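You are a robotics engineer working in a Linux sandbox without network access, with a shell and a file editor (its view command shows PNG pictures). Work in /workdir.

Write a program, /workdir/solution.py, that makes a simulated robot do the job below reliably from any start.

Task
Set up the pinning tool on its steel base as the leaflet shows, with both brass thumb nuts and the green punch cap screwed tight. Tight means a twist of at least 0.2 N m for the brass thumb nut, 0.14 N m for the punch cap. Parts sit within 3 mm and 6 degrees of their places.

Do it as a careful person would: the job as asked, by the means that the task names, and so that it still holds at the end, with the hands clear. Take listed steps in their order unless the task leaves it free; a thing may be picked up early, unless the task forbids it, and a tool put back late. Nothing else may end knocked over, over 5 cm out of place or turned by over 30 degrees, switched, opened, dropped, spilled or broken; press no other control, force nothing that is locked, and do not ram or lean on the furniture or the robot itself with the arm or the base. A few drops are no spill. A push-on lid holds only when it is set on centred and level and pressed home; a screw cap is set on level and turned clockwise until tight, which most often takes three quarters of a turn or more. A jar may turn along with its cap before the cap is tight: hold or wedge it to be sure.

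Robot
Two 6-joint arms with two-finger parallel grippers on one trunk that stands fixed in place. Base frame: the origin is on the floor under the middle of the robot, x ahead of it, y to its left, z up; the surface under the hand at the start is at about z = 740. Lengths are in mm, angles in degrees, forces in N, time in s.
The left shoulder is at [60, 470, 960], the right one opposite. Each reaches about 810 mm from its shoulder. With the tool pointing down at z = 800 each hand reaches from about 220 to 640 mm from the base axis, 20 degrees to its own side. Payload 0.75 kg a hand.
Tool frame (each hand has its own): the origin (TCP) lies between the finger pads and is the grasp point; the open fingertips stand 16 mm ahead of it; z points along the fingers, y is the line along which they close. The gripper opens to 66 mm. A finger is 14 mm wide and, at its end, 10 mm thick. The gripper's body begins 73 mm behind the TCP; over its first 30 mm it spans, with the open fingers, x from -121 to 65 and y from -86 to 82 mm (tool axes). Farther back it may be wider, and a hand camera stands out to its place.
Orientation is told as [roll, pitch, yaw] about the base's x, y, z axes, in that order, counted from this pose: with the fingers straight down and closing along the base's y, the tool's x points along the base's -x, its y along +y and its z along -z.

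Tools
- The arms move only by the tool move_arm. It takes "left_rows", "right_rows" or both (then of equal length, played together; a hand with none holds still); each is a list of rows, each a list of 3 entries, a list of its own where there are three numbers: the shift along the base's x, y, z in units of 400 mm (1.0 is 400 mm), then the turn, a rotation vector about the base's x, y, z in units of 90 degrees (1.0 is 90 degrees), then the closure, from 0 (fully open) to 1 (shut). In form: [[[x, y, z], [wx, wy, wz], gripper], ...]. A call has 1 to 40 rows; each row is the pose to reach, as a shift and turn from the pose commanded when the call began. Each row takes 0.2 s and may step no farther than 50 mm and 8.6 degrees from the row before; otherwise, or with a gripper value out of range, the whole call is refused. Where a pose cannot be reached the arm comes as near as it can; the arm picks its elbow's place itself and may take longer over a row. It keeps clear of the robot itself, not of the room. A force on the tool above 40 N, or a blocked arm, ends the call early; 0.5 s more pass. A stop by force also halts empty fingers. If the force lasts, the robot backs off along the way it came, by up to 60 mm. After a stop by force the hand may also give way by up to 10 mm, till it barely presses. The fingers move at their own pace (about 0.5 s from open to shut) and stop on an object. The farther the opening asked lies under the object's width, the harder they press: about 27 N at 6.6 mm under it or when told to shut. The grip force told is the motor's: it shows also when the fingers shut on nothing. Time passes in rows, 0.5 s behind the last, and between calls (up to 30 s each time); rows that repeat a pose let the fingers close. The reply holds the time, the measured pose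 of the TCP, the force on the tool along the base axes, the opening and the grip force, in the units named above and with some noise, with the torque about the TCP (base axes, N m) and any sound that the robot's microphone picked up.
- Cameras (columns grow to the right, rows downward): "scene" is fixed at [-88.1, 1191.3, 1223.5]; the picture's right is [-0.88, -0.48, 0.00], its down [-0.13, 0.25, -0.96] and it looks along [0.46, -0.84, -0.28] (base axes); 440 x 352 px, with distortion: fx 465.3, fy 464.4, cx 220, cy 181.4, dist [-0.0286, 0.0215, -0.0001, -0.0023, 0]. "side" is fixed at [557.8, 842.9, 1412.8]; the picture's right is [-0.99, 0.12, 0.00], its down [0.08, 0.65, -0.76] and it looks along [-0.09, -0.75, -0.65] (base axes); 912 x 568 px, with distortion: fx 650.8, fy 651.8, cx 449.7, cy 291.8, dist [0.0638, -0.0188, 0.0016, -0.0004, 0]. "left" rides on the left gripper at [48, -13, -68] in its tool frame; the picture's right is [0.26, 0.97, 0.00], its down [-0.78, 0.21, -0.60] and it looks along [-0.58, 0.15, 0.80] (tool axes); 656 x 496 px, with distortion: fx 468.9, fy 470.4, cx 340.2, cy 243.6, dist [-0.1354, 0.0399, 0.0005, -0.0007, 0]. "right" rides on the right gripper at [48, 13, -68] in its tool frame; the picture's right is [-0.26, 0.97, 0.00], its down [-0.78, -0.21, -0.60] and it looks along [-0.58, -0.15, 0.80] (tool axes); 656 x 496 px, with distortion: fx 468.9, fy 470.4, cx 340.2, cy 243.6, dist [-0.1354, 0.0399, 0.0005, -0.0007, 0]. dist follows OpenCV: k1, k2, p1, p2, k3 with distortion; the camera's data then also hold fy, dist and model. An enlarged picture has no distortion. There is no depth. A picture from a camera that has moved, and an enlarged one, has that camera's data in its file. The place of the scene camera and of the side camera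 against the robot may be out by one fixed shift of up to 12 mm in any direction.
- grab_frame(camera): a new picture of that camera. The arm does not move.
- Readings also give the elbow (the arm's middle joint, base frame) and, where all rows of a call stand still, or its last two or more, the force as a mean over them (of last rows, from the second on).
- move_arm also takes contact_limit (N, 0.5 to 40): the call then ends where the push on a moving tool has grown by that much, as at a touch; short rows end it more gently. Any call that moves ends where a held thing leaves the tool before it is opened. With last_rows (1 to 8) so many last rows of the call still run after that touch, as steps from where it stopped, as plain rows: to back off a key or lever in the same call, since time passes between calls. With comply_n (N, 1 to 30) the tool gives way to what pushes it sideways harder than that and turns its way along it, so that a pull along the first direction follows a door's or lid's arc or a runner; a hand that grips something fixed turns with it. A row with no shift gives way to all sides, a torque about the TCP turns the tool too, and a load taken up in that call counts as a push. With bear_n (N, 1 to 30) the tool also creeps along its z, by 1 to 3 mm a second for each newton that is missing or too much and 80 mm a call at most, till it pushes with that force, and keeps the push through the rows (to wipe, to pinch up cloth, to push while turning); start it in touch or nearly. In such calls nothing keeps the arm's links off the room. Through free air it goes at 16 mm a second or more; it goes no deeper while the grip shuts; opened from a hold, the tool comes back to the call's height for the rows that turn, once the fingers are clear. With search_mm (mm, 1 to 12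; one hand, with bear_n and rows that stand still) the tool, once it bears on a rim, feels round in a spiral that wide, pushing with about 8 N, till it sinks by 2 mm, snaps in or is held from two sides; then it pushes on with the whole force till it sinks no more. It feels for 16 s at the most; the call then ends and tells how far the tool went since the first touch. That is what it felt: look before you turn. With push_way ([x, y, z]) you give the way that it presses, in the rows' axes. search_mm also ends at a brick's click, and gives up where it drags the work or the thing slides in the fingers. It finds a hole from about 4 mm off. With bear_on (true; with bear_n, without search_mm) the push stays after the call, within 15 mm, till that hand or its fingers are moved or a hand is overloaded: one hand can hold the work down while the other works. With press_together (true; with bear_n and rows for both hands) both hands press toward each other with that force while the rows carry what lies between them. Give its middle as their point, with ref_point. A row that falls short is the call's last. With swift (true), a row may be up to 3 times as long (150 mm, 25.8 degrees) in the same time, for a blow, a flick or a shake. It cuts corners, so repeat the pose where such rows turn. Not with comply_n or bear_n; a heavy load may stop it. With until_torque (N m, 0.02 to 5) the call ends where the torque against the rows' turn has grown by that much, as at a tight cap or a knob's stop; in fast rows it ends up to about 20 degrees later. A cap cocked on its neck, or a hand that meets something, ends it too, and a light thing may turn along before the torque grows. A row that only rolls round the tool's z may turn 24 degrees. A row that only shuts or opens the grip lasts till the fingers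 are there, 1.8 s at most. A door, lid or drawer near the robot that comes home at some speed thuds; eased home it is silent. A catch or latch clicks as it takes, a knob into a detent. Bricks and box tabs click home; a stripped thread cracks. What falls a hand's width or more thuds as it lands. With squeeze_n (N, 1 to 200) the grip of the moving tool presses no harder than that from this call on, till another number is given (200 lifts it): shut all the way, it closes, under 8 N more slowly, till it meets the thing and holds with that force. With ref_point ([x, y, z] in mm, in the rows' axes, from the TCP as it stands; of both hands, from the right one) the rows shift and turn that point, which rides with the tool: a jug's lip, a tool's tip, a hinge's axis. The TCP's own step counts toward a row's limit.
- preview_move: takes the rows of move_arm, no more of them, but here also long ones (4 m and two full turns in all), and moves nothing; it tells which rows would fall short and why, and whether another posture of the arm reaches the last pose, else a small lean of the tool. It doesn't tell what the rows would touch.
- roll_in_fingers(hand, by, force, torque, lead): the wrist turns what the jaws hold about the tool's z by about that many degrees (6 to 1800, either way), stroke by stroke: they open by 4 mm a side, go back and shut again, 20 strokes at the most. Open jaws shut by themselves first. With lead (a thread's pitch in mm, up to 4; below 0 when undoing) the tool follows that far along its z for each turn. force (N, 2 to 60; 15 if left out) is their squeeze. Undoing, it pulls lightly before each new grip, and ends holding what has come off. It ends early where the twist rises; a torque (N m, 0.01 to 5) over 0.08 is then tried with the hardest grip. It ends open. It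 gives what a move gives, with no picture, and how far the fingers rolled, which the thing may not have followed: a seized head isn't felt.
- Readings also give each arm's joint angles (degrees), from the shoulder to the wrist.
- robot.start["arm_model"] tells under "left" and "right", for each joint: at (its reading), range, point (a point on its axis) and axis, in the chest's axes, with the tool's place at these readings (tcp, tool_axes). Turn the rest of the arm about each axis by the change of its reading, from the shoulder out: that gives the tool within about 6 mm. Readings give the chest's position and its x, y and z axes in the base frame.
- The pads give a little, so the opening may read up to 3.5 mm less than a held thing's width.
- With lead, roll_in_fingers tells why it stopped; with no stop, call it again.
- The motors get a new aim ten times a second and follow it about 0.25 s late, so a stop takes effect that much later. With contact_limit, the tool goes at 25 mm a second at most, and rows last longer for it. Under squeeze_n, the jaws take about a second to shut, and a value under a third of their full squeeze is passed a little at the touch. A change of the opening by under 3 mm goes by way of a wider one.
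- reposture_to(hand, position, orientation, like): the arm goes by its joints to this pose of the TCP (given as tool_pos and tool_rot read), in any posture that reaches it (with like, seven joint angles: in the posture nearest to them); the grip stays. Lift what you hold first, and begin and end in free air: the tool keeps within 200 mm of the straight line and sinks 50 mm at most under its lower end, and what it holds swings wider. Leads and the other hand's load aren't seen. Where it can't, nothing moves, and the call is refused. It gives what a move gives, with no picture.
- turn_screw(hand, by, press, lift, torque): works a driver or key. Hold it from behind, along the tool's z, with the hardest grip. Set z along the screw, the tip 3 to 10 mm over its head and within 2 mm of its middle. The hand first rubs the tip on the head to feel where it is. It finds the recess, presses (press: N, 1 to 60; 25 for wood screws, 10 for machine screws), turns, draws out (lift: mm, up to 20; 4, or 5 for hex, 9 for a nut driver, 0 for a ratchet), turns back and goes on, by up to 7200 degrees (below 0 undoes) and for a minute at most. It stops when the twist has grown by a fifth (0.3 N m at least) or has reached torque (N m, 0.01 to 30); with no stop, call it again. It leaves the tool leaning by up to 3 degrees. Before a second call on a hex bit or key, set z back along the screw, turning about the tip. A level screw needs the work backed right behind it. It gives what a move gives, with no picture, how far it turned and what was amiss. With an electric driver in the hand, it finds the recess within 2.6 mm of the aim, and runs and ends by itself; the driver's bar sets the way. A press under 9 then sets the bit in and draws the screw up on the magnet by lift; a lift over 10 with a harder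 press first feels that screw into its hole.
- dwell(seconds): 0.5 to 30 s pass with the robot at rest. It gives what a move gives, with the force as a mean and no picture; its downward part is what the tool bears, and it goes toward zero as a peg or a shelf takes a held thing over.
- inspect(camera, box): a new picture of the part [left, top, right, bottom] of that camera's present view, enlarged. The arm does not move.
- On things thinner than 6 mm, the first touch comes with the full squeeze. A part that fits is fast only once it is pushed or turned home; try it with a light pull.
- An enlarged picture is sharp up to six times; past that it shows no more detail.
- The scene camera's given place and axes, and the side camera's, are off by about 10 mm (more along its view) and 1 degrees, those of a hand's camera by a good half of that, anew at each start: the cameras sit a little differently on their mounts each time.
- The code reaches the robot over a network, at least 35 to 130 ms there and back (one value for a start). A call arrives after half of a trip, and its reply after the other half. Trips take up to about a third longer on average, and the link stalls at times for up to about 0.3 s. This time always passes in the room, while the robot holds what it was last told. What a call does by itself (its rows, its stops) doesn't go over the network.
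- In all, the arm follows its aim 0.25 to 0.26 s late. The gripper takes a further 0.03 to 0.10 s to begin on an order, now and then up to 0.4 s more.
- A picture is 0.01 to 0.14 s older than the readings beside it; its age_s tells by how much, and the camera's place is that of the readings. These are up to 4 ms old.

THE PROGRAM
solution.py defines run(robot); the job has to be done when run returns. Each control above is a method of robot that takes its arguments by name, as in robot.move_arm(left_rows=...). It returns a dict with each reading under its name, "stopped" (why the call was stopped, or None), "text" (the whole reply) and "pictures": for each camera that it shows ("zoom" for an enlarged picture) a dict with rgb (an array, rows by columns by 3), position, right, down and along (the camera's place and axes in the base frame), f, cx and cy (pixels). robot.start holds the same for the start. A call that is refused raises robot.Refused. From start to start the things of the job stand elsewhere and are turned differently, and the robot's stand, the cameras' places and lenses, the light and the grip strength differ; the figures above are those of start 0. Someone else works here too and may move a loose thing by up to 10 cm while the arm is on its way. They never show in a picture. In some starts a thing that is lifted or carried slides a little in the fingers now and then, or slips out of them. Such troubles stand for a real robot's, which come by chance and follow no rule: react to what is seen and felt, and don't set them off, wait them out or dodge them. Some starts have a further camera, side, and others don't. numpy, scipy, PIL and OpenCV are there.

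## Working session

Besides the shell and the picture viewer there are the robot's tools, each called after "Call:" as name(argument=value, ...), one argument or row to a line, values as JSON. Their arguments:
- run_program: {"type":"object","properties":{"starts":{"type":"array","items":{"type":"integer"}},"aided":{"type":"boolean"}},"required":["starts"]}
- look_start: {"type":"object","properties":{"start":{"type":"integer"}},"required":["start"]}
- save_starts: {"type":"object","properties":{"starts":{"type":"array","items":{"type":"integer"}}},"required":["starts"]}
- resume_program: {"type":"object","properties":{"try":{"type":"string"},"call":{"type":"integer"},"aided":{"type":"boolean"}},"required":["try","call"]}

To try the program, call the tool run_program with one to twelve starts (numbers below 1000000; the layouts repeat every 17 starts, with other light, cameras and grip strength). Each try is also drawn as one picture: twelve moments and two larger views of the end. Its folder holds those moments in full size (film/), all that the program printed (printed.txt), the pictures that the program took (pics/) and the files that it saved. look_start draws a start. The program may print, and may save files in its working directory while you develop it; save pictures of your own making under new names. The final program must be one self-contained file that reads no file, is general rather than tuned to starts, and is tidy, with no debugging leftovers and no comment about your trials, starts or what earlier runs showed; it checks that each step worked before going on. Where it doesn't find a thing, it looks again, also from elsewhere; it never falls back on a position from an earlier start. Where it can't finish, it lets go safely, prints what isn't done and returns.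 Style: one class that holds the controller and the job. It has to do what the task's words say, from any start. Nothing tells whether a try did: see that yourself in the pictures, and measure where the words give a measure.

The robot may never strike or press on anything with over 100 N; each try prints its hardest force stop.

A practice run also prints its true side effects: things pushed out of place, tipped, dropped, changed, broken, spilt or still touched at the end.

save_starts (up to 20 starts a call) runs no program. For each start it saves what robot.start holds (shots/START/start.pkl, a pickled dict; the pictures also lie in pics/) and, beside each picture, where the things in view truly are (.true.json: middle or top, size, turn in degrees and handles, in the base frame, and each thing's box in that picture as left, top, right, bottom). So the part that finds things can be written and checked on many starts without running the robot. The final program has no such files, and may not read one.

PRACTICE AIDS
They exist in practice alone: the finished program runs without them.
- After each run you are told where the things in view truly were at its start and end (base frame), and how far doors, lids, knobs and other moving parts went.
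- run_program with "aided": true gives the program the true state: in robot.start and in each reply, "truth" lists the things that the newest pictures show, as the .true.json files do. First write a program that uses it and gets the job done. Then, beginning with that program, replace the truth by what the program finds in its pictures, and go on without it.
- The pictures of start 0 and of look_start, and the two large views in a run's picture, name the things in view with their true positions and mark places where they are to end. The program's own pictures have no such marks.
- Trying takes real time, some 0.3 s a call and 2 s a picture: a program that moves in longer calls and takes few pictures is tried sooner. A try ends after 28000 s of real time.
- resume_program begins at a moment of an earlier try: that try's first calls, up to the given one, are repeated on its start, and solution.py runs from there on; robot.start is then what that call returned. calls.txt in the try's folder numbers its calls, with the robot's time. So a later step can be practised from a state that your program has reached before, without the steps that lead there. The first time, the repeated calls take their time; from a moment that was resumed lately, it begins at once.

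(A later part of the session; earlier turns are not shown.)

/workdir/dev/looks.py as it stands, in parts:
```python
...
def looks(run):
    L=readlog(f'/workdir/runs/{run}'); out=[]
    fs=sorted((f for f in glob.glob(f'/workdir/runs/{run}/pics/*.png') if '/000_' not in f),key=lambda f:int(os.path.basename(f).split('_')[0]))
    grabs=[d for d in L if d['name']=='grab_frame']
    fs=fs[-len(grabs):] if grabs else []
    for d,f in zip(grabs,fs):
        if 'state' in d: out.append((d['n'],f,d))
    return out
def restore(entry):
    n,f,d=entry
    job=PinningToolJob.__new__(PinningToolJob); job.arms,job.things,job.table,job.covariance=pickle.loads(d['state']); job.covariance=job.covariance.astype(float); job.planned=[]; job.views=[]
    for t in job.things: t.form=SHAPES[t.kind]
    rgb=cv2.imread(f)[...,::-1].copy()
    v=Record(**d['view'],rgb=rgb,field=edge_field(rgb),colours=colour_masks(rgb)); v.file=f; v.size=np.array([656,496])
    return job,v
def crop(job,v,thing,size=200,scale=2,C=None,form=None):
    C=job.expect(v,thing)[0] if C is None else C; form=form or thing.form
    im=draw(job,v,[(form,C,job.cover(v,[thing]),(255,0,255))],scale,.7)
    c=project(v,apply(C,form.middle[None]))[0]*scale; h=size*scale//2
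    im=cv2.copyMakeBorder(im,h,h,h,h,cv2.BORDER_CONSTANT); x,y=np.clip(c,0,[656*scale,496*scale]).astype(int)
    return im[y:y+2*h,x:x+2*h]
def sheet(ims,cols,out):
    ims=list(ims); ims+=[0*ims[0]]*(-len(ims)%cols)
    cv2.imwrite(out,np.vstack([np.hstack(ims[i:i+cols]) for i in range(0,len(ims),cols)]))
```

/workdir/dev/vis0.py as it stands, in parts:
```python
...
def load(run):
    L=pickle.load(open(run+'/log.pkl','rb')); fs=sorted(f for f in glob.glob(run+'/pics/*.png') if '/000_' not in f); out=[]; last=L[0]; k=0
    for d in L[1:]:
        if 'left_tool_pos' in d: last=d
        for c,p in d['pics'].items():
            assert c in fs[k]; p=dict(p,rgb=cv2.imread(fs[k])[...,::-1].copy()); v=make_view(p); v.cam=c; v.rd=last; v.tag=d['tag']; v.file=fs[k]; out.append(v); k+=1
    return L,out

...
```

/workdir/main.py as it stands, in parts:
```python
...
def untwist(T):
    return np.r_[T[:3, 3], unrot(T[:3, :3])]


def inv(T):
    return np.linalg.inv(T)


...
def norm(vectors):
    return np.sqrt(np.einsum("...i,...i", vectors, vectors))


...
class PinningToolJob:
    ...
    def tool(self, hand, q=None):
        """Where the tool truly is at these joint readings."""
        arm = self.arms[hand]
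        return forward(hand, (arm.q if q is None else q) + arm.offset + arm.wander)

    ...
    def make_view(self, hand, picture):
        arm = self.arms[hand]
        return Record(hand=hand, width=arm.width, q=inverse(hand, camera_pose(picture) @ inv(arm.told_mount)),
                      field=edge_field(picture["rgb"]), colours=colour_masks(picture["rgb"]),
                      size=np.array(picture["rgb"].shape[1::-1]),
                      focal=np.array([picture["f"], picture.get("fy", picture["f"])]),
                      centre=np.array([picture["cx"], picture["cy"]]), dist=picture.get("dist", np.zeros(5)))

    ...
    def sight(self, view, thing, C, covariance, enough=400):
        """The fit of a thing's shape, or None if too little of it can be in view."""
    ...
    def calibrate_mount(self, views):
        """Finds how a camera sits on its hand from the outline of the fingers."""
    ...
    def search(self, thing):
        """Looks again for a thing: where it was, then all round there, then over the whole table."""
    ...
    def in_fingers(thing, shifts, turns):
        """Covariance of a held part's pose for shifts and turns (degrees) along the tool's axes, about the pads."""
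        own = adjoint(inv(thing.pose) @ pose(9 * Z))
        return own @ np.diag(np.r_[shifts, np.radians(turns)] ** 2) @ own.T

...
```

```bash
cd /workdir; grep -H "doubt " runs/02[0-7]_*/log.txt | python3 -c "
import sys,re
import numpy as np
for l in sys.stdin:
    m=re.search(r'\[(.*)\]',l)
    v=np.array(m.group(1).split(),float)
    if np.linalg.norm(v[:3])>5: print(l.strip()[5:150])
"; grep -h "TROUBLE" runs/02[4-7]_*/log.txt | sed 's/^[0-9]* //' | cut -c1-90| sort | uniq -c | sort -rn
```

```text
020_start3/log.txt:575 doubt bar 0.47 0.83 [ 5.75  1.37  1.1  -0.03 -0.49  0.06]
020_start3/log.txt:581 doubt bar 0.49 0.73 [-6.04 -1.6  -0.5   0.42 -0.08  0.08]
021_start12/log.txt:621 doubt punch None 0.54 [-10.92  10.33  -0.44  -1.65  -4.76   0.13]
021_start12/log.txt:625 doubt punch 0.09 0.69 [ 11.09 -10.52  -2.5    1.27   0.62   2.67]
021_start12/log.txt:637 doubt punch 0.51 0.73 [ 2.64 -3.23 -4.83  0.5  -0.82  2.9 ]
021_start12/log.txt:655 doubt punch 0.51 0.78 [-5.72  0.43  0.77  0.44 -0.39  3.01]
021_start14/log.txt:98 doubt nest 0.19 0.93 [ 1.18 -0.25 -6.64 -0.2  -2.15  0.18]
021_start16/log.txt:538 doubt cap 0.14 0.62 [  1.22   0.62 -10.45   1.36  -3.34  -0.38]
022_start2/log.txt:434 doubt pillar 2 0.59 0.78 [ 4.45 -1.73  2.95  0.22 -2.33 -0.08]
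022_start4/log.txt:626 doubt bar 0.12 0.64 [ 0.42  0.24 -6.54  0.29 -1.22  0.03]
022_start6/log.txt:317 doubt nut 2 0.25 0.79 [  0.18   0.66 -11.5    0.78  -0.04   0.01]
022_start6/log.txt:319 doubt nut 2 0.30 0.80 [  0.05   0.33 -10.92   0.34  -0.15  -0.01]
022_start6/log.txt:321 doubt nut 2 0.31 0.80 [  0.34   0.44 -12.4   -0.06   0.51   0.  ]
022_start6/log.txt:343 doubt nut 2 0.28 0.81 [  0.26   0.29 -12.42   1.12   0.18  -0.  ]
022_start6/log.txt:345 doubt nut 2 0.31 0.78 [ -0.02   0.04 -11.27   0.6   -0.26   0.  ]
022_start6/log.txt:347 doubt nut 2 0.28 0.83 [  0.37  -0.04 -12.69   0.24   0.15   0.  ]
022_start6/log.txt:369 doubt nut 2 0.27 0.82 [  0.67   0.11 -12.48   0.89   0.41  -0.01]
022_start6/log.txt:371 doubt nut 2 0.29 0.79 [  0.28   0.02 -11.06   0.62  -0.07   0.  ]
022_start6/log.txt:373 doubt nut 2 0.29 0.82 [  0.61  -0.12 -12.5    0.39   0.7   -0.  ]
022_start8/log.txt:301 doubt nut 2 0.19 0.66 [-0.26  6.34 -1.22 -1.02  1.19  0.11]
024_start5/log.txt:126 doubt nest 0.03 0.93 [  2.22   0.14   8.36   0.55 -21.02  -0.78]
025_start17/log.txt:70 doubt nest 0.34 0.72 [-1.49 -1.05  5.96  0.1  -8.56 -0.24]
025_start19/log.txt:116 doubt clamp 2 0.02 0.83 [ -4.18 -12.89   0.12  -0.28  -0.62  -1.84]
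025_start19/log.txt:116 doubt clamp 2 0.83 0.88 [ -3.99 -13.01  -0.05  -0.88  -1.04  -1.83]
025_start20/log.txt:516 doubt pillar 2 0.26 0.80 [ -0.6   -1.4  -10.68  -0.84   0.29  -0.02]
025_start25/log.txt:508 doubt punch 0.20 0.75 [ 0.04 -9.21 -0.97 -3.76  0.22  0.51]
025_start25/log.txt:508 doubt punch 0.75 0.91 [ 2.66 -9.49 -3.57 -3.17  1.63  0.41]
025_start25/log.txt:534 doubt punch 0.78 0.93 [ 1.62 -0.46 -7.12  0.92  3.72  0.01]
025_start25/log.txt:536 doubt punch 0.85 0.92 [-2.01  0.12 -6.43 -4.73  0.93 -0.05]
025_start28/log.txt:581 doubt bar 0.06 0.60 [-1.26 -0.09 11.92 -0.78 -5.72 -0.07]
027_start35/log.txt:461 doubt pillar 2 0.37 0.62 [  0.9   -1.77 -15.67  -2.41  -0.99   0.02]
027_start35/log.txt:461 doubt pillar 2 0.62 0.65 [  0.87  -1.55 -16.68  -3.2   -1.34  -0.21]
027_start35/log.txt:461 doubt pillar 2 0.65 0.72 [ -0.31   1.92 -15.84   0.13  -0.18  -0.2 ]
027_start45/log.txt:101 doubt clamp 2 0.21 0.90 [13.86  1.7  -1.95 -0.41  0.23 -2.4 ]
     31 TROUBLE the left arm was stopped: fake drop
     10 TROUBLE the pillar 1 is out of reach
      9 TROUBLE the right arm was stopped: fake drop
      5 TROUBLE the nut 2 is out of reach
      4 TROUBLE the punch is out of reach
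      3 TROUBLE the right hand has met something
      3 TROUBLE the nest is out of reach
      3 TROUBLE the cap does not go in
      2 TROUBLE the right arm was stopped: stopped in row 3 (right hand): the held thing left the 
      2 TROUBLE the right arm was stopped: stopped in row 10 (right hand): the held thing left the
      2 TROUBLE the clamp 2 is not where it was 
      1 TROUBLE the spring 1 does not sit in its place
      1 TROUBLE the spring 1 does not go in
      1 TROUBLE the right arm was stopped: stopped in row 18 (right hand): the held thing left the
      1 TROUBLE the pillar 1 is not where it was
      1 TROUBLE the pillar 1 is not seen in the fingers
      1 TROUBLE the nut 2 is not where it was
      1 TROUBLE the nut 1 is not where it was
      1 TROUBLE the nest is not where it was 
      1 TROUBLE the nest is not where it was
      1 TROUBLE the left arm was stopped: stopped in row 9 (left hand): the held thing left the to
      1 TROUBLE the left arm was stopped: stopped in row 4 (left hand): the force on the tool pass
      1 TROUBLE the left arm was stopped: stopped in row 10 (left hand): the held thing left the t
      1 TROUBLE the fingers did not close on the nest
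      1 TROUBLE the clamp 2 is not where it was
      1 TROUBLE the clamp 1 is not where it was 
      1 TROUBLE the base is not where it was
      1 TROUBLE the bar is not seen in the fingers 
      1 TROUBLE no clear way for the left hand
```

View /workdir/runs/028_start61/pics/493_left.png

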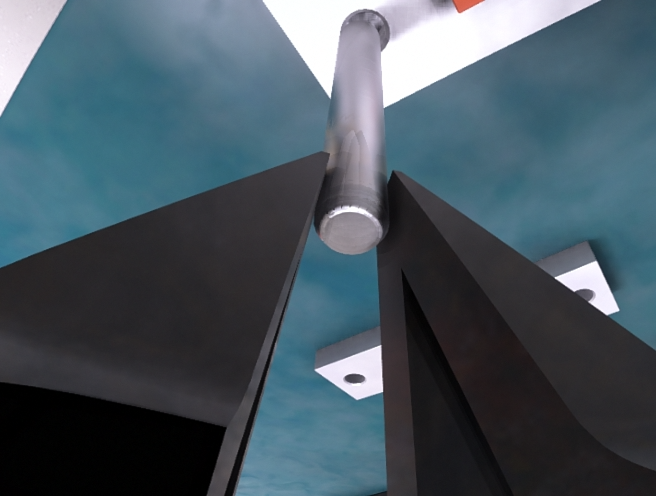

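```bash
cd /workdir; cat src/c_pictures.py | sed -n 1,150p; cat dev/looks.py; cat runs/028_start61/pics/493_left.json
```

```text
# ---------------------------------------------------------------- pictures

GOOD_FIT = 0.5


def camera_pose(picture):
    left, _, right = np.linalg.svd(np.array([picture["right"], picture["down"], picture["along"]], float).T)
    T = pose(picture["position"])
    T[:3, :3] = left @ right
    return T


def edge_field(rgb):
    """The colour structure tensor, scaled by the local brightness; differences of hue count double."""
    image = cv2.GaussianBlur(cv2.transform(rgb.astype(np.float32), 2 * np.eye(3) - 1 / 3), (0, 0), 0.8)
    gx, gy = cv2.Scharr(image, -1, 1, 0) / 32, cv2.Scharr(image, -1, 0, 1) / 32
    total = np.ones((1, 3), np.float32)
    scale = (cv2.GaussianBlur(cv2.transform(image, total / 3), (0, 0), 8) + 40) ** -2
    return cv2.merge([cv2.transform(product, total) * scale for product in (gx * gx, gx * gy, gy * gy)])


def project(view, points):
    plane = points[..., :2] / np.maximum(points[..., 2:], 1.0)
    a, b = plane[..., 0], plane[..., 1]
    k1, k2, p1, p2 = view.dist[:4]
    r2 = np.minimum(a * a + b * b, 2.0)
    gain = 1 + k1 * r2 + k2 * r2 * r2
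    bent = [a * gain + 2 * p1 * a * b + p2 * (r2 + 2 * a * a), b * gain + p1 * (r2 + 2 * b * b) + 2 * p2 * a * b]
    return np.stack(bent, -1) * view.focal + view.centre


def rays(view, pixels):
    points = np.c_[(pixels - view.centre) / view.focal, np.ones(len(pixels))]
    for _ in range(6):
        points[:, :2] += (pixels - project(view, points)) / view.focal
    return points


def in_picture(view, pixels, border=3):
    return ((pixels > border) & (pixels < view.size - 1 - border)).all(-1)


def edge_strength(view, pixels, normals, interpolation=cv2.INTER_CUBIC):
    """Contrast across the given normals at pixels of the form (edge point, sample, 2)."""
    field = cv2.remap(view.field, pixels.astype(np.float32), None, interpolation)
    a, b = normals[..., :1], normals[..., 1:]
    across = field[..., 0] * a * a + 2 * field[..., 1] * a * b + field[..., 2] * b * b
    return np.sqrt(np.maximum(3 * across - 2 * (field[..., 0] + field[..., 2]), 0))


def nearby_edges(view, pixels, normals, reach):
    """Offsets and qualities of the four strongest edges along each normal."""
    steps = np.arange(-reach - 1, reach + 1.01, 0.5)
    strength = edge_strength(view, pixels[:, None] + steps[:, None] * normals[:, None], normals)
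    before, middle, after = strength[:, :-2], strength[:, 1:-1], strength[:, 2:]
    peaks = np.where((middle > before) & (middle >= after), middle, 0)
    best = np.argsort(-peaks, 1)[:, :4]
    before, peaks, after = (np.take_along_axis(array, best, 1) for array in (before, peaks, after))
    fine = 0.25 * (before - after) / np.minimum(before - 2 * peaks + after, -1e-9) * (peaks > 0)
    return steps[1:-1][best] + fine, np.clip((peaks - 0.012) / 0.05, 0, 1)


def on_rim(mask, pixels, normals, offsets, quality):
    """The qualities again, but where one of the edges is the rim of the mask, the others count less."""
    sides = [cv2.remap(mask, np.float32(pixels[:, None] + (offsets + step)[..., None] * normals[:, None]), None,
                       cv2.INTER_LINEAR) for step in (-2.5, 2.5)]
    rim = np.abs(sides[0] - sides[1]) * quality
    return quality * (1 - 0.9 * (rim.max(1, keepdims=True) - rim))


def trace(view, form, C, covered):
    """The outline of a shape at the camera-frame pose C, as far as the picture can show it."""
    points, stretches = outline(form, inv(C)[:3, 3])
    seen = apply(C, points)
    pixels = project(view, seen)
    tangents = project(view, apply(C, points + stretches)) - pixels
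    lengths = norm(tangents) + 1e-9
    keep = in_picture(view, pixels) & (seen[:, 2] > 20)
    keep[keep] = ~covered(seen[keep])
    normals = np.c_[tangents[:, 1], -tangents[:, 0]] / lengths[:, None]
    return Record(points=points[keep], pixels=pixels[keep], normals=normals[keep], lengths=lengths[keep],
                  share=keep.sum() / max(len(keep), 1))


def pixel_rates(view, C, line):
    """How far each outline point moves along its normal for a twist of the shape."""
    seen = apply(C, line.points)
    rates = np.stack([((project(view, seen + 0.05 * axis) - line.pixels) * line.normals).sum(1) / 0.05
                      for axis in C[:3, :3].T], 1)
    return np.c_[rates, np.cross(line.points, rates)]


def coarse_offsets(view, line, rates, covariance, window):
    """Searches shifts and the two next likeliest deformations for the best lie of an outline."""
    values, vectors = np.linalg.eigh(covariance)
    modes = rates @ vectors * np.sqrt(np.maximum(values, 0))
    modes -= line.normals @ np.linalg.lstsq(line.normals, modes, rcond=None)[0]
    modes, sizes, _ = np.linalg.svd(modes / np.sqrt(len(modes)), full_matrices=False)
    modes *= np.sqrt(len(modes))
    amounts = [np.linspace(-2.2, 2.2, 2 * min(int(size / 1.5), 5) + 1) * size * (size > 1.5) for size in sizes[:2]]
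    steps = np.arange(-window, window + 1, max(2, window / 22))
    shifts = np.stack(np.meshgrid(steps, steps), -1).reshape(-1, 2)
    every = slice(None, None, len(modes) // 70 + 1)
    soft = Record(field=cv2.GaussianBlur(view.field, (0, 0), 1.8) * 2) if window > 25 else view
    best = (-1, None)
    for bend in (a * modes[:, 0] + b * modes[:, 1] for a in amounts[0] for b in amounts[1]):
        pixels = (line.pixels + bend[:, None] * line.normals)[every, None] + shifts
        strength = np.minimum(edge_strength(soft, pixels, line.normals[every], cv2.INTER_LINEAR) / 0.07, 1)
        support = np.average(strength, 0, line.lengths[every]) - 0.05 * norm(shifts) / window
        if support.max() > best[0]:
            best = (support.max(), bend + line.normals @ shifts[support.argmax()])
    return best[1]


def fit(view, form, expected, covariance, covered):
    """Fits a shape to the edges near its expected camera-frame pose; None if it is out of sight."""
    C, line = expected, trace(view, form, expected, covered)
    if len(line.points) < 12:
        return None
    rates = pixel_rates(view, C, line)
    reach = np.clip(2.5 * np.sqrt(np.percentile(((rates @ covariance) * rates).sum(1), 80)), 3, 80)
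    if reach > 8:
        wanted = coarse_offsets(view, line, rates, covariance, reach)
        C = C @ twist(np.linalg.solve(covariance @ rates.T @ rates + np.eye(6), covariance @ rates.T @ wanted))
        reach = np.clip(np.ptp(line.pixels, axis=0).max() / 12, 4, min(reach, 16))
    for reach in np.geomspace(reach, 2, 2 + int(reach > 4) + int(reach > 8)):
        line = trace(view, form, C, covered)
        if len(line.points) < 12:
            return None
        offsets, quality = nearby_edges(view, line.pixels, line.normals, reach)
        if form is SHAPES["spring"]:
            quality = on_rim(view.colours["coils"], line.pixels, line.normals, offsets, quality)
        rates, moved, step = pixel_rates(view, C, line), untwist(inv(expected) @ C), np.zeros(6)
        for scale in np.geomspace(reach * 0.6, max(reach * 0.25, 0.6), 6):
            miss = offsets - (rates @ step)[:, None]
            belief = quality * np.exp(-0.5 * (miss / scale) ** 2)
            belief /= belief.sum(1, keepdims=True) + 0.25
            # Errors of neighbouring edge points are alike: 10 pixels of edge count as one reading.
            weighted = rates.T * np.minimum(line.lengths / 10, 1) / scale**2
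            information = (weighted * belief.sum(1)) @ rates
            pull = weighted @ (belief * offsets).sum(1) + information @ moved
            step = np.linalg.solve(covariance @ information + np.eye(6), covariance @ pull) - moved
        C = C @ twist(step)
    support = (quality * np.exp(-0.5 * (miss / 0.9) ** 2)).max(1)
    return Record(pose=C, score=np.average(support, weights=line.lengths), share=line.share, line=line,
                  length=line.lengths.sum(), information=information, pull=pull)


def edge_pixels(view):
    """The crests of the picture's edges, and a neighbour along the edge for each."""
# load all "look" pictures of a run with the state after the look
from off import *
import os
def looks(run):
    L=readlog(f'/workdir/runs/{run}'); out=[]
    fs=sorted((f for f in glob.glob(f'/workdir/runs/{run}/pics/*.png') if '/000_' not in f),key=lambda f:int(os.path.basename(f).split('_')[0]))
    grabs=[d for d in L if d['name']=='grab_frame']
    fs=fs[-len(grabs):] if grabs else []
    for d,f in zip(grabs,fs):
        if 'state' in d: out.append((d['n'],f,d))
    return out
def restore(entry):
    n,f,d=entry
    job=PinningToolJob.__new__(PinningToolJob); job.arms,job.things,job.table,job.covariance=pickle.loads(d['state']); job.covariance=job.covariance.astype(float); job.planned=[]; job.views=[]
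    for t in job.things: t.form=SHAPES[t.kind]
    rgb=cv2.imread(f)[...,::-1].copy()
    v=Record(**d['view'],rgb=rgb,field=edge_field(rgb),colours=colour_masks(rgb)); v.file=f; v.size=np.array([656,496])
    return job,v
def crop(job,v,thing,size=200,scale=2,C=None,form=None):
    C=job.expect(v,thing)[0] if C is None else C; form=form or thing.form
    im=draw(job,v,[(form,C,job.cover(v,[thing]),(255,0,255))],scale,.7)
    c=project(v,apply(C,form.middle[None]))[0]*scale; h=size*scale//2
    im=cv2.copyMakeBorder(im,h,h,h,h,cv2.BORDER_CONSTANT); x,y=np.clip(c,0,[656*scale,496*scale]).astype(int)
    return im[y:y+2*h,x:x+2*h]
def sheet(ims,cols,out):
    ims=list(ims); ims+=[0*ims[0]]*(-len(ims)%cols)
    cv2.imwrite(out,np.vstack([np.hstack(ims[i:i+cols]) for i in range(0,len(ims),cols)]))
{"position": [331.0, 63.0, 907.6], "right": [0.6968, 0.7163, 0.0362], "down": [0.4905, -0.5128, 0.7046], "along": [0.5233, -0.4732, -0.7087], "f": 468.9, "cx": 340.2, "cy": 243.6, "fy": 470.4, "dist": [-0.1354, 0.0399, 0.0005, -0.0007, 0], "model": "radial", "age_s": 0.03}
```

```bash
cd /workdir; cat src/e_find.py
```

```text
    # ------------------------------------------------------------ finding things

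    def explained(self, view, pixels, things):
        """Which of the pixels lie on the outlines of these things."""
        mask = np.zeros(view.size[::-1], np.uint8)
        for thing in things:
            line = trace(view, thing.form, self.expect(view, thing)[0], self.cover(view, [thing]))
            half = line.normals[:, ::-1] * [-0.5, 0.5] * line.lengths[:, None]
            cv2.polylines(mask, list(np.stack([line.pixels - half, line.pixels + half], 1).astype(np.int32)), 0, 1, 6)
        return mask[pixels[:, 1].astype(int), pixels[:, 0].astype(int)] > 0

    def loose_edges(self, views, apart=(), around=None, ground="mat"):
        """By colour, the edges that no known thing explains, as rays and directions over the table.

        They are taken from near the mat or from the islands in it, or else from the whole of a circle
        (middle, radius), large things included.
        """
        rows, large = [], [thing for thing in self.known() if around and thing.kind in LANDMARKS and not thing.holder]
        for view in views:
            pixels, neighbours = edge_pixels(view)
            near = {name: cv2.blur(mask.astype(np.float32), (41, 41) if name == "mat" else (7, 7))[
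                pixels[:, 1].astype(int), pixels[:, 0].astype(int)] > 0.15 for name, mask in view.colours.items()}
            camera, ray = self.camera(view)[0], rays(view, pixels)
            way = ray @ camera[:3, :3].T
            depth = (self.table - camera[2, 3]) / np.minimum(way[:, 2], -0.05)
            foot, slope = camera[:2, 3] + way[:, :2] * depth[:, None], way[:, :2] / way[:, 2:]
            normal = np.cross(ray, rays(view, neighbours)) @ camera[:3, :3].T
            keep = near[ground]
            if around:
                height = np.clip(((around[0][:2] - foot) * slope).sum(1) / norm(slope) ** 2, 0, 85)[:, None]
                keep = (norm(foot + slope * height - around[0][:2]) < around[1]) & ~self.explained(view, pixels, large)
            keep &= (depth < 520) & (np.abs(foot - [520, 80]) < [380, 640]).all(1)
            keep[keep] = ~self.cover(view, [*apart, *large], 2.0)((ray * depth[:, None])[keep])
            rows.append(np.c_[foot, slope, np.arctan2(normal[:, 1], normal[:, 0]), depth,
                              normal[:, 2] / norm(normal[:, :2]), np.transpose(list(near.values()))][keep])
        rows, edges = np.vstack(rows), {}
        for column, name in enumerate(views[0].colours):
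            own = rows[rows[:, 7 + column] > 0]
            # Where edges crowd, as in clutter, each counts less, and most of them are left out.
            cells, crowd = tuple(((own[:, :2] - [140, -560]) / 5).astype(int).T), np.zeros((153, 257))
            np.add.at(crowd, cells, np.sqrt(own[:, 5]))
            weight = np.sqrt(own[:, 5]) / (cv2.GaussianBlur(crowd, (0, 0), 4)[cells] + 20)
            marks = np.arange(0.5, weight.sum() - 1, max(weight.sum() / 6000, 0.1))
            chosen = own[np.searchsorted(np.cumsum(weight), marks)]
            edges[name] = Record(foot=chosen[:, :2], slope=chosen[:, 2:4], angle=chosen[:, 4], steep=chosen[:, 6])
        return edges

    @staticmethod
    def colour_share(view, kind, result):
        pixels = result.line.pixels
        inner = np.vstack([pixels + (pixels.mean(0) - pixels) * depth for depth in (0.1, 0.25)]).round().astype(int)
        return view.colours[KINDS[kind][1]][inner[:, 1], inner[:, 0]].mean()

    def judge(self, thing, T, views, tilted=False):
        """Tries a pose for a thing in several views; gives the support for it and the refined pose."""
        own, turn = adjoint(inv(T) @ pose(middle_of(thing.form, T))), min(8, 250 / thing.form.radius)
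        covariance = own @ (spread(3, 3, turn, turn) if tilted else spread(3, 0.1, 0.1, turn)) @ own.T
        scores, weights, colours, first = [], [], [], None
        for view in sorted(views, key=lambda view: norm(self.camera(view)[0][:3, 3] - T[:3, 3])):
            camera, rates = self.camera(view)
            C = inv(camera) @ T
            rates = adjoint(inv(C)) @ rates
            noise = rates @ self.covariance @ rates.T
            result = self.sight(view, thing, C, covariance + noise)
            if result is None or (not scores and result.share < 0.4):
                continue
            first = first or result
            scores.append(result.score)
            weights.append(result.share * np.sqrt(result.length))
            colours.append(self.colour_share(view, thing.kind, result))
            if result.score > 0.45:
                step = covariance @ inv(np.eye(6) + result.information @ (covariance + noise))
                T, covariance = T @ twist(step @ result.pull), covariance - step @ result.information @ covariance
            if len(scores) == 6 or (len(scores) == 2 and max(scores) < 0.4):
                break
        if not scores:
            return Record(thing=thing, pose=T, score=0, views=0, colour=0, share=0)
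        return Record(thing=thing, pose=T, tilted=tilted, score=np.average(scores, weights=weights), views=len(scores),
                      colour=np.average(colours, weights=weights), share=first.share, seen=first.pose)

    def candidates(self, thing, views, edges, count):
        """Judged poses for a thing that rests on the table as it was laid out."""
        peaks = vote(thing.form, RESTS[thing.kind][0], edges[KINDS[thing.kind][1]], count)
        return [self.judge(thing, raised(T, self.table), views) for _, T in peaks]

    def fallen_candidates(self, thing, views, voters, around):
        """Judged poses for a thing within a circle, any way up and on top of anything."""
        edges, finds = self.loose_edges(voters, around=around)[KINDS[thing.kind][1]], []
        for rest in RESTS[thing.kind] + PROPPED.get(thing.kind, []):
            peaks = [Record(tally=tally, height=height, pose=raised(T, self.table)) for height in range(0, 81, 10)
                     for tally, T in vote(thing.form, raised(rest, height), edges, 3)]
            peaks = [peak for peak in peaks if self.gap_below(thing, peak.pose) < 9]
            for peak in sorted(peaks, key=lambda peak: -peak.tally)[:5]:
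                ways = (True,) if peak.height else (True, False)
                finds += [self.judge(thing, peak.pose, views, tilted) for tilted in ways]
        return [found for found in finds if self.plausible(found)]

    def plausible(self, found):
        """Whether a find has the right colour, rests on something and is not a thing known already."""
        middle = middle_of(found.thing.form, found.pose)
        lowest = apply(found.pose, found.thing.form.edges[:, :3])[:, 2].min()
        sunk = np.inf if found.pose[2, 2] > 0.95 else 4
        others = [] if found.thing.kind == "base" else self.known()
        return (found.score > 0.42 and found.colour > 0.25 and lowest > self.table - 3.5
                and -sunk < self.gap_below(found.thing, found.pose) < 6
                and all(norm(middle_of(other.form, self.place_of(other)) - middle) > 7 for other in others))

    def gap_below(self, thing, T):
        """How far a thing at this pose is from touching the table or another thing."""
        return self.clearance(T[None], part_balls(thing.form) * [1, 1, 1, 0], [thing])[0]

    def mat_seen(self, views, places):
        """For places on the table: whether a view shows bare mat there, and whether any shows them at all."""
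        points = np.c_[places, np.full(len(places), self.table)]
        bare, shown = np.zeros((2, len(points)), bool)
        for view in views:
            seen, mount = apply(inv(self.camera(view)[0]), points), self.arms[view.hand].mount
            pixels = project(view, seen)
            clear = in_picture(view, pixels) & (seen[:, 2] > 20) & (norm(seen) < 650)
            clear[clear] = ~behind_fingers(view.width, mount[:3, 3], apply(mount, seen[clear]))
            mat = cv2.blur(view.colours["mat"].astype(np.float32), (5, 5)) > 0.9
            bare[clear] |= mat[pixels[clear, 1].round().astype(int), pixels[clear, 0].round().astype(int)]
            shown |= clear
        return bare, shown

    def remember(self, views):
        """Keeps of these views what tells where the mat is bare."""
        self.views += [varied(view, field=None, colours={"mat": view.colours["mat"]}) for view in views]

    def find_leaflet(self, views):
        """The standing leaflet covers an oblong of the mat that is bare in front and at both sides."""
        cell, grid = 4, np.mgrid[200:1000:4, -500:700:4]
        bare, shown = self.mat_seen(views, grid.reshape(2, -1).T)
        evidence = (1.5 * bare - 0.5 * shown).astype(np.float32).reshape(grid.shape[1:])
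        offsets = np.mgrid[-65:66, -65:66] * cell
        best = (0.7, None)
        for yaw in np.arange(-20, 20.1, 1):
            depth, aside = np.tensordot(rot(-yaw * DEG * Z)[:2, :2], offsets, 1)
            inside = (depth > 0) & (depth < 100) & (np.abs(aside) < 210)
            around = (depth > -24) & (depth < 100) & (np.abs(aside) < 234) & ~inside
            kernel = around / around.sum() - 2 * inside / inside.sum()
            match = cv2.filter2D(evidence, -1, kernel.astype(np.float32), borderType=cv2.BORDER_CONSTANT)
            if match.max() > best[0]:
                best = (match.max(), pose([*grid.reshape(2, -1)[:, match.argmax()], self.table]) @ spin(Z, yaw - 90))
        if best[1] is not None:
            self.set_down(self.of("leaflet")[0], best[1] @ spin(X, 54), spread(1, 1, 0.1, 0.1))

    def find_landmark(self, views):
        """Starts off an arm's calibration with one large thing, found in a single view."""
        best = Record(merit=0)
        for view in views:
            edges = self.loose_edges([view], self.things)
            for kind in LANDMARKS:
                for found in self.candidates(self.of(kind)[0], [view], edges, 2):
                    found.view, found.merit = view, found.score * found.share**0.5 * (found.colour > 0.4)
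                    best = max(best, found, key=lambda entry: entry.merit)
            if best.merit > 0.72:
                break
        if best.merit < 0.5:
            return 0
        if best.thing.pose is None:
            self.set_down(best.thing, best.pose, spread(40, 0.1, 0.1, 8))
        expected, rates = self.expect(best.view, best.thing)
        information = inv(spread(1.5, 3, 1, 1))
        self.correct(rates, Record(information=information, pull=information @ untwist(inv(expected) @ best.seen)))
        for view in sorted(views, key=lambda view: norm(view.q - best.view.q)):
            self.absorb(view)
        return best.merit

    def missing(self, kinds):
        return [thing for thing in self.things if thing.pose is None and thing.kind in kinds]

    def find_things(self, views, voters, kinds, ground):
        """Looks for the missing things of these kinds; the best supported find claims its place first."""
        wanted = {thing.kind: thing for thing in self.missing(kinds)}
        if not wanted:
            return
        edges = self.loose_edges(voters, ground=ground)
        finds = [found for kind, thing in wanted.items()
                 for found in self.candidates(thing, views, edges, 3 if kind in LANDMARKS else 6)]
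        for found in sorted(finds, key=lambda found: -found.score):
            missing = self.missing([found.thing.kind])
            middle = middle_of(found.thing.form, found.pose)[None]
            free = all(distance(other.form.solids, apply(inv(other.pose), middle))[0] > 9 for other in self.known())
            if missing and free and found.score > 0.42 and found.colour > 0.4:
                self.log('find', found.thing.kind, found.pose[:2, 3], found.score, found.colour, found.views)
                if found.score > 0.56 and found.views > 1:
                    self.set_down(missing[0], found.pose, spread(2, 0.1, 0.1, min(3, 100 / found.thing.form.radius)))
                else:
                    self.guesses.append(found)
        self.guesses = [found for found in self.guesses if self.missing([found.thing.kind])]

    def interpret(self, views):
        """Finds what is still missing in a set of views, refining the calibration as things turn up."""
        by_hand = [[view for view in views if view.hand == hand] for hand in HANDS]
        for voters in (views, *by_hand, views):
            for kinds, ground in ((LANDMARKS, "mat"), (SMALL_PARTS, "island"), (SMALL_PARTS, "mat")):
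                before = len(self.known())
                if voters:
                    self.find_things(views, voters, kinds, ground)
                if len(self.known()) > before:
                    for view in views:
                        self.absorb(view)

    def survey(self):
        """Looks over the table with both hands till every thing is found and both arms are calibrated."""
        views, started = [], set()
        for number, poses in enumerate(SURVEYS):
            for hand in HANDS:
                own = []
                for entry in poses:
                    self.travel(hand, self.mirrored(hand, entry), OPEN)
                    own.append(self.take_view(hand))
                if number == 0:
                    self.set_fingers(hand, 26)
                    self.calibrate_mount([own[0], self.take_view(hand), own[3], own[4]])
                if hand in started or self.find_landmark(own[::-1]):
                    started.add(hand)
                views += own
            usable = [view for view in views if view.hand in started]
            if usable:
                self.find_leaflet(usable)
                self.interpret(usable)
                self.reset_covariance()
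                for view in sorted(usable, key=lambda view: abs(self.camera(view)[0][1, 3])):
                    self.absorb(view)
                self.find_leaflet(usable)
            if len(started) == 2 and not self.missing(KINDS):
                break
        self.remember(views)
        self.log("survey", [thing.name for thing in self.missing(KINDS)], [np.degrees(arm.offset) for arm in self.arms.values()])
        if len(started) < 2 or self.missing(["base", "leaflet"]):
            raise RuntimeError("the base or the leaflet is not found")

    def stations(self, place, radius):
        """Hand poses from which a ball of this radius is in plain view, the easiest first, each from another side."""
        options, chosen = [], []
        for hand, reach in product(HANDS, radius + np.array([120, 160, 200, 250])):
            eye, target = apply(self.arms[hand].mount, np.array([[0, 0, 0], [0, -0.15 * reach, reach]]))
            yaws, leans = np.reshape(np.meshgrid(range(0, 360, 15), (-12, 0, 15, 28)), (2, -1))
            tools = np.array([pointing_down(place, yaw, lean) for yaw, lean in zip(yaws, leans)]) @ pose(-target)
            sight = np.linspace([*eye, 0], [*(target + (eye - target) * radius / reach), 0], 30)
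            costs = self.pose_costs(hand, tools, OPEN, None) + reach / 10 + np.abs(leans) / 8
            costs += 20 * (self.clearance(tools, sight) < 0)
            costs[self.clearance(tools, hand_balls(hand, OPEN)) < 18] = np.inf
            options += [Record(hand=hand, tool=T, yaw=yaw, cost=cost) for T, yaw, cost in zip(tools, yaws, costs)]
        for likeness, option in product((0.6, 0.93), sorted(options, key=lambda option: option.cost)):
            if np.isfinite(option.cost) and all(np.cos((option.yaw - other.yaw) * DEG) < likeness for other in chosen):
                chosen.append(option)
        return chosen

    def view_from(self, station):
        self.travel(station.hand, station.tool, OPEN)
        view = self.take_view(station.hand)
        self.absorb(view)
        return view

    def confirm(self, thing, T):
        """Looks closely, from two sides or three, at a place where the thing may be, and takes it up if it is there."""
        middle, radius, views = middle_of(thing.form, T), thing.form.radius + 25, []
        stand_in = [Record(form=thing.form, pose=T, holder=None)]
        with self.counting_on(stand_in):
            stations = self.stations(middle, thing.form.radius)[:3]
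        for station in stations:
            with self.counting_on(stand_in):
                views.append(self.view_from(station))
            if len(views) < min(2, len(stations)):
                continue
            finds = self.fallen_candidates(thing, views, views, (middle, radius))
            finds += filter(self.plausible, [self.judge(thing, T, views, tilted=True)])
            finds = [found for found in finds if norm(middle_of(thing.form, found.pose) - middle) < radius + 10]
            self.log("confirm", thing.name, middle, len(views), [(*middle_of(thing.form, f.pose).round(), f.pose[2, 2].round(1), f.tilted, round(f.score, 2), round(f.colour, 2), f.views) for f in sorted(finds, key=lambda f: -f.score)[:3]])
            if not finds:
                break
            found = max(finds, key=lambda found: found.score - 0.06 * found.tilted - 0.12 / found.views)
            if found.score > 0.5 + 0.2 / found.views and (found.views > 1 or station is stations[-1]):
                self.set_down(thing, found.pose, spread(1.5, 1.5, 2, 2) if found.tilted else spread(1.5, 0.1, 0.1, 2))
                return True
        return False

    def search(self, thing):
        """Looks again for a thing: where it was, then all round there, then over the whole table."""
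        guesses = [found for found in self.guesses if found.thing.kind == thing.kind]
        if thing.pose is not None:
            guesses, thing.whereabouts = [Record(pose=thing.pose, score=1)], middle_of(thing.form, thing.pose)
        thing.pose, thing.doubted, views, tried = None, False, [], []
        rounds = [(station, (thing.whereabouts, 125)) for station in self.stations(thing.whereabouts, 115)[:4]]
        wider = [Record(hand=hand, tool=self.mirrored(hand, entry)) for hand in HANDS for entry in sum(SURVEYS, [])]
        wider = [(station, (apply(station.tool, np.array([[-110.0, 0, 220]]))[0], 190)) for station in wider]
        for station, around in rounds + sorted(wider, key=lambda entry: norm(entry[1][0] - thing.whereabouts)):
            for found in sorted(guesses, key=lambda found: -found.score):
                middle = middle_of(thing.form, found.pose)
                if found.score > 0.42 + 0.03 * len(tried) and all(norm(middle - place) > 20 for place in tried):
                    tried.append(middle)
                    if self.confirm(thing, found.pose):
                        return
            views.append(self.view_from(station))
            self.remember(views[-1:])
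            if len(views) > 1:
                guesses = self.fallen_candidates(thing, views[-8:], views[-3:], around)
                self.log("guesses", [(*middle_of(thing.form, f.pose).round(), f.pose[2, 2].round(1), round(f.score, 2), f.views) for f in sorted(guesses, key=lambda f: -f.score)[:4]])
```

```bash
cd /workdir/dev; cat > s61.py <<'E'
from looks import *
import json
def view61(job,n,width):
    f=f'/workdir/runs/028_start61/pics/{n:03d}_left.png'; p=json.load(open(f[:-3]+'json')); p['rgb']=cv2.imread(f)[...,::-1].copy()
    job.arms['left'].width=width
    v=job.make_view('left',p); v.rgb=p['rgb']; return v
E=[e for e in looks('027_start35') if e[0]>=455]
for e in E:
    job,v=restore(e)
    t=job.arms['left'].held
    if t and t.kind=='pillar': break
job.log=print
fs=sorted(int(os.path.basename(f)[:3]) for f in glob.glob('/workdir/runs/028_start61/pics/*_left.png'))
print(fs[:12])
for o in job.things:
    if o is not t: o.pose=None
job.calibrate_mount([view61(job,fs[1],66),view61(job,fs[8],26),view61(job,fs[4],66),view61(job,fs[5],66)])
v=view61(job,493,10.5); job.arms['left'].q=v.q; job.arms['left'].offset*=0
print(job.tool('left'))
down=-job.tool('left')[2,:3]
R=job.tool('left')[:3,:3].T
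ims=[]
for s in range(0,40,4):
    T=np.eye(4); T[:3,:3]=R; T[:3,3]=np.array([2.5,0,12])+down*(51+s)
    t.pose=T; C=inv(job.arms['left'].mount)@T
    r0=job.sight(v,t,C,job.in_fingers(t,[.7,.25,.6],[.7,1.2,.7]),150)
    r=job.sight(v,t,C,job.in_fingers(t,[2.5,.25,2.5],[1,6,1]))
    print(s,r0 and (round(r0.score,2),round(r0.length)),r and (round(r.score,2),round(r.length),round(r.share,2),untwist(inv(C)@r.pose).round(2)))
    if r and s in(0,24,28,32): ims.append(crop(job,v,t,300,2,r.pose))
sheet(ims,4,'/tmp/m.png')
E
python3 s61.py
```

```text
[0, 5, 7, 10, 13, 15, 18, 20, 22, 80, 82, 88]
mount 0.9349856033525463
[[ -0.5    0.86   0.13 374.59]
 [  0.86   0.51  -0.07  24.19]
 [ -0.13   0.07  -0.99 846.85]
 [  0.     0.     0.     1.  ]]
0 (np.float64(0.3), 713) (np.float64(0.24), 597, np.float64(0.75), array([-1.24,  5.14, -5.32,  0.1 ,  0.05,  0.  ]))
4 (np.float64(0.26), 643) (np.float64(0.23), 599, np.float64(0.75), array([-1.13,  5.06, -1.17,  0.09,  0.04, -0.  ]))
8 (np.float64(0.22), 632) (np.float64(0.22), 612, np.float64(0.76), array([-1.12,  5.13,  3.08,  0.09,  0.04, -0.  ]))
12 (np.float64(0.18), 557) (np.float64(0.37), 538, np.float64(0.77), array([ 2.44,  4.87, -2.5 ,  0.11, -0.  ,  0.  ]))
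16 (np.float64(0.19), 524) (np.float64(0.45), 498, np.float64(0.77), array([ 3.68,  4.09, -2.65,  0.09, -0.03,  0.  ]))
20 (np.float64(0.46), 489) (np.float64(0.71), 439, np.float64(0.8), array([ 4.3 ,  4.75, -9.35,  0.08, -0.03,  0.  ]))
24 (np.float64(0.18), 473) (np.float64(0.72), 440, np.float64(0.8), array([ 4.34,  4.76, -5.6 ,  0.08, -0.03,  0.  ]))
28 (np.float64(0.29), 453) (np.float64(0.72), 438, np.float64(0.79), array([ 4.37,  4.75, -1.69,  0.08, -0.03,  0.  ]))
32 (np.float64(0.56), 432) (np.float64(0.76), 439, np.float64(0.8), array([ 5.29,  3.54,  3.3 ,  0.06, -0.05,  0.  ]))
36 (np.float64(0.22), 403) (np.float64(0.73), 442, np.float64(0.79), array([ 4.42,  4.74,  6.12,  0.09, -0.03,  0.  ]))
```

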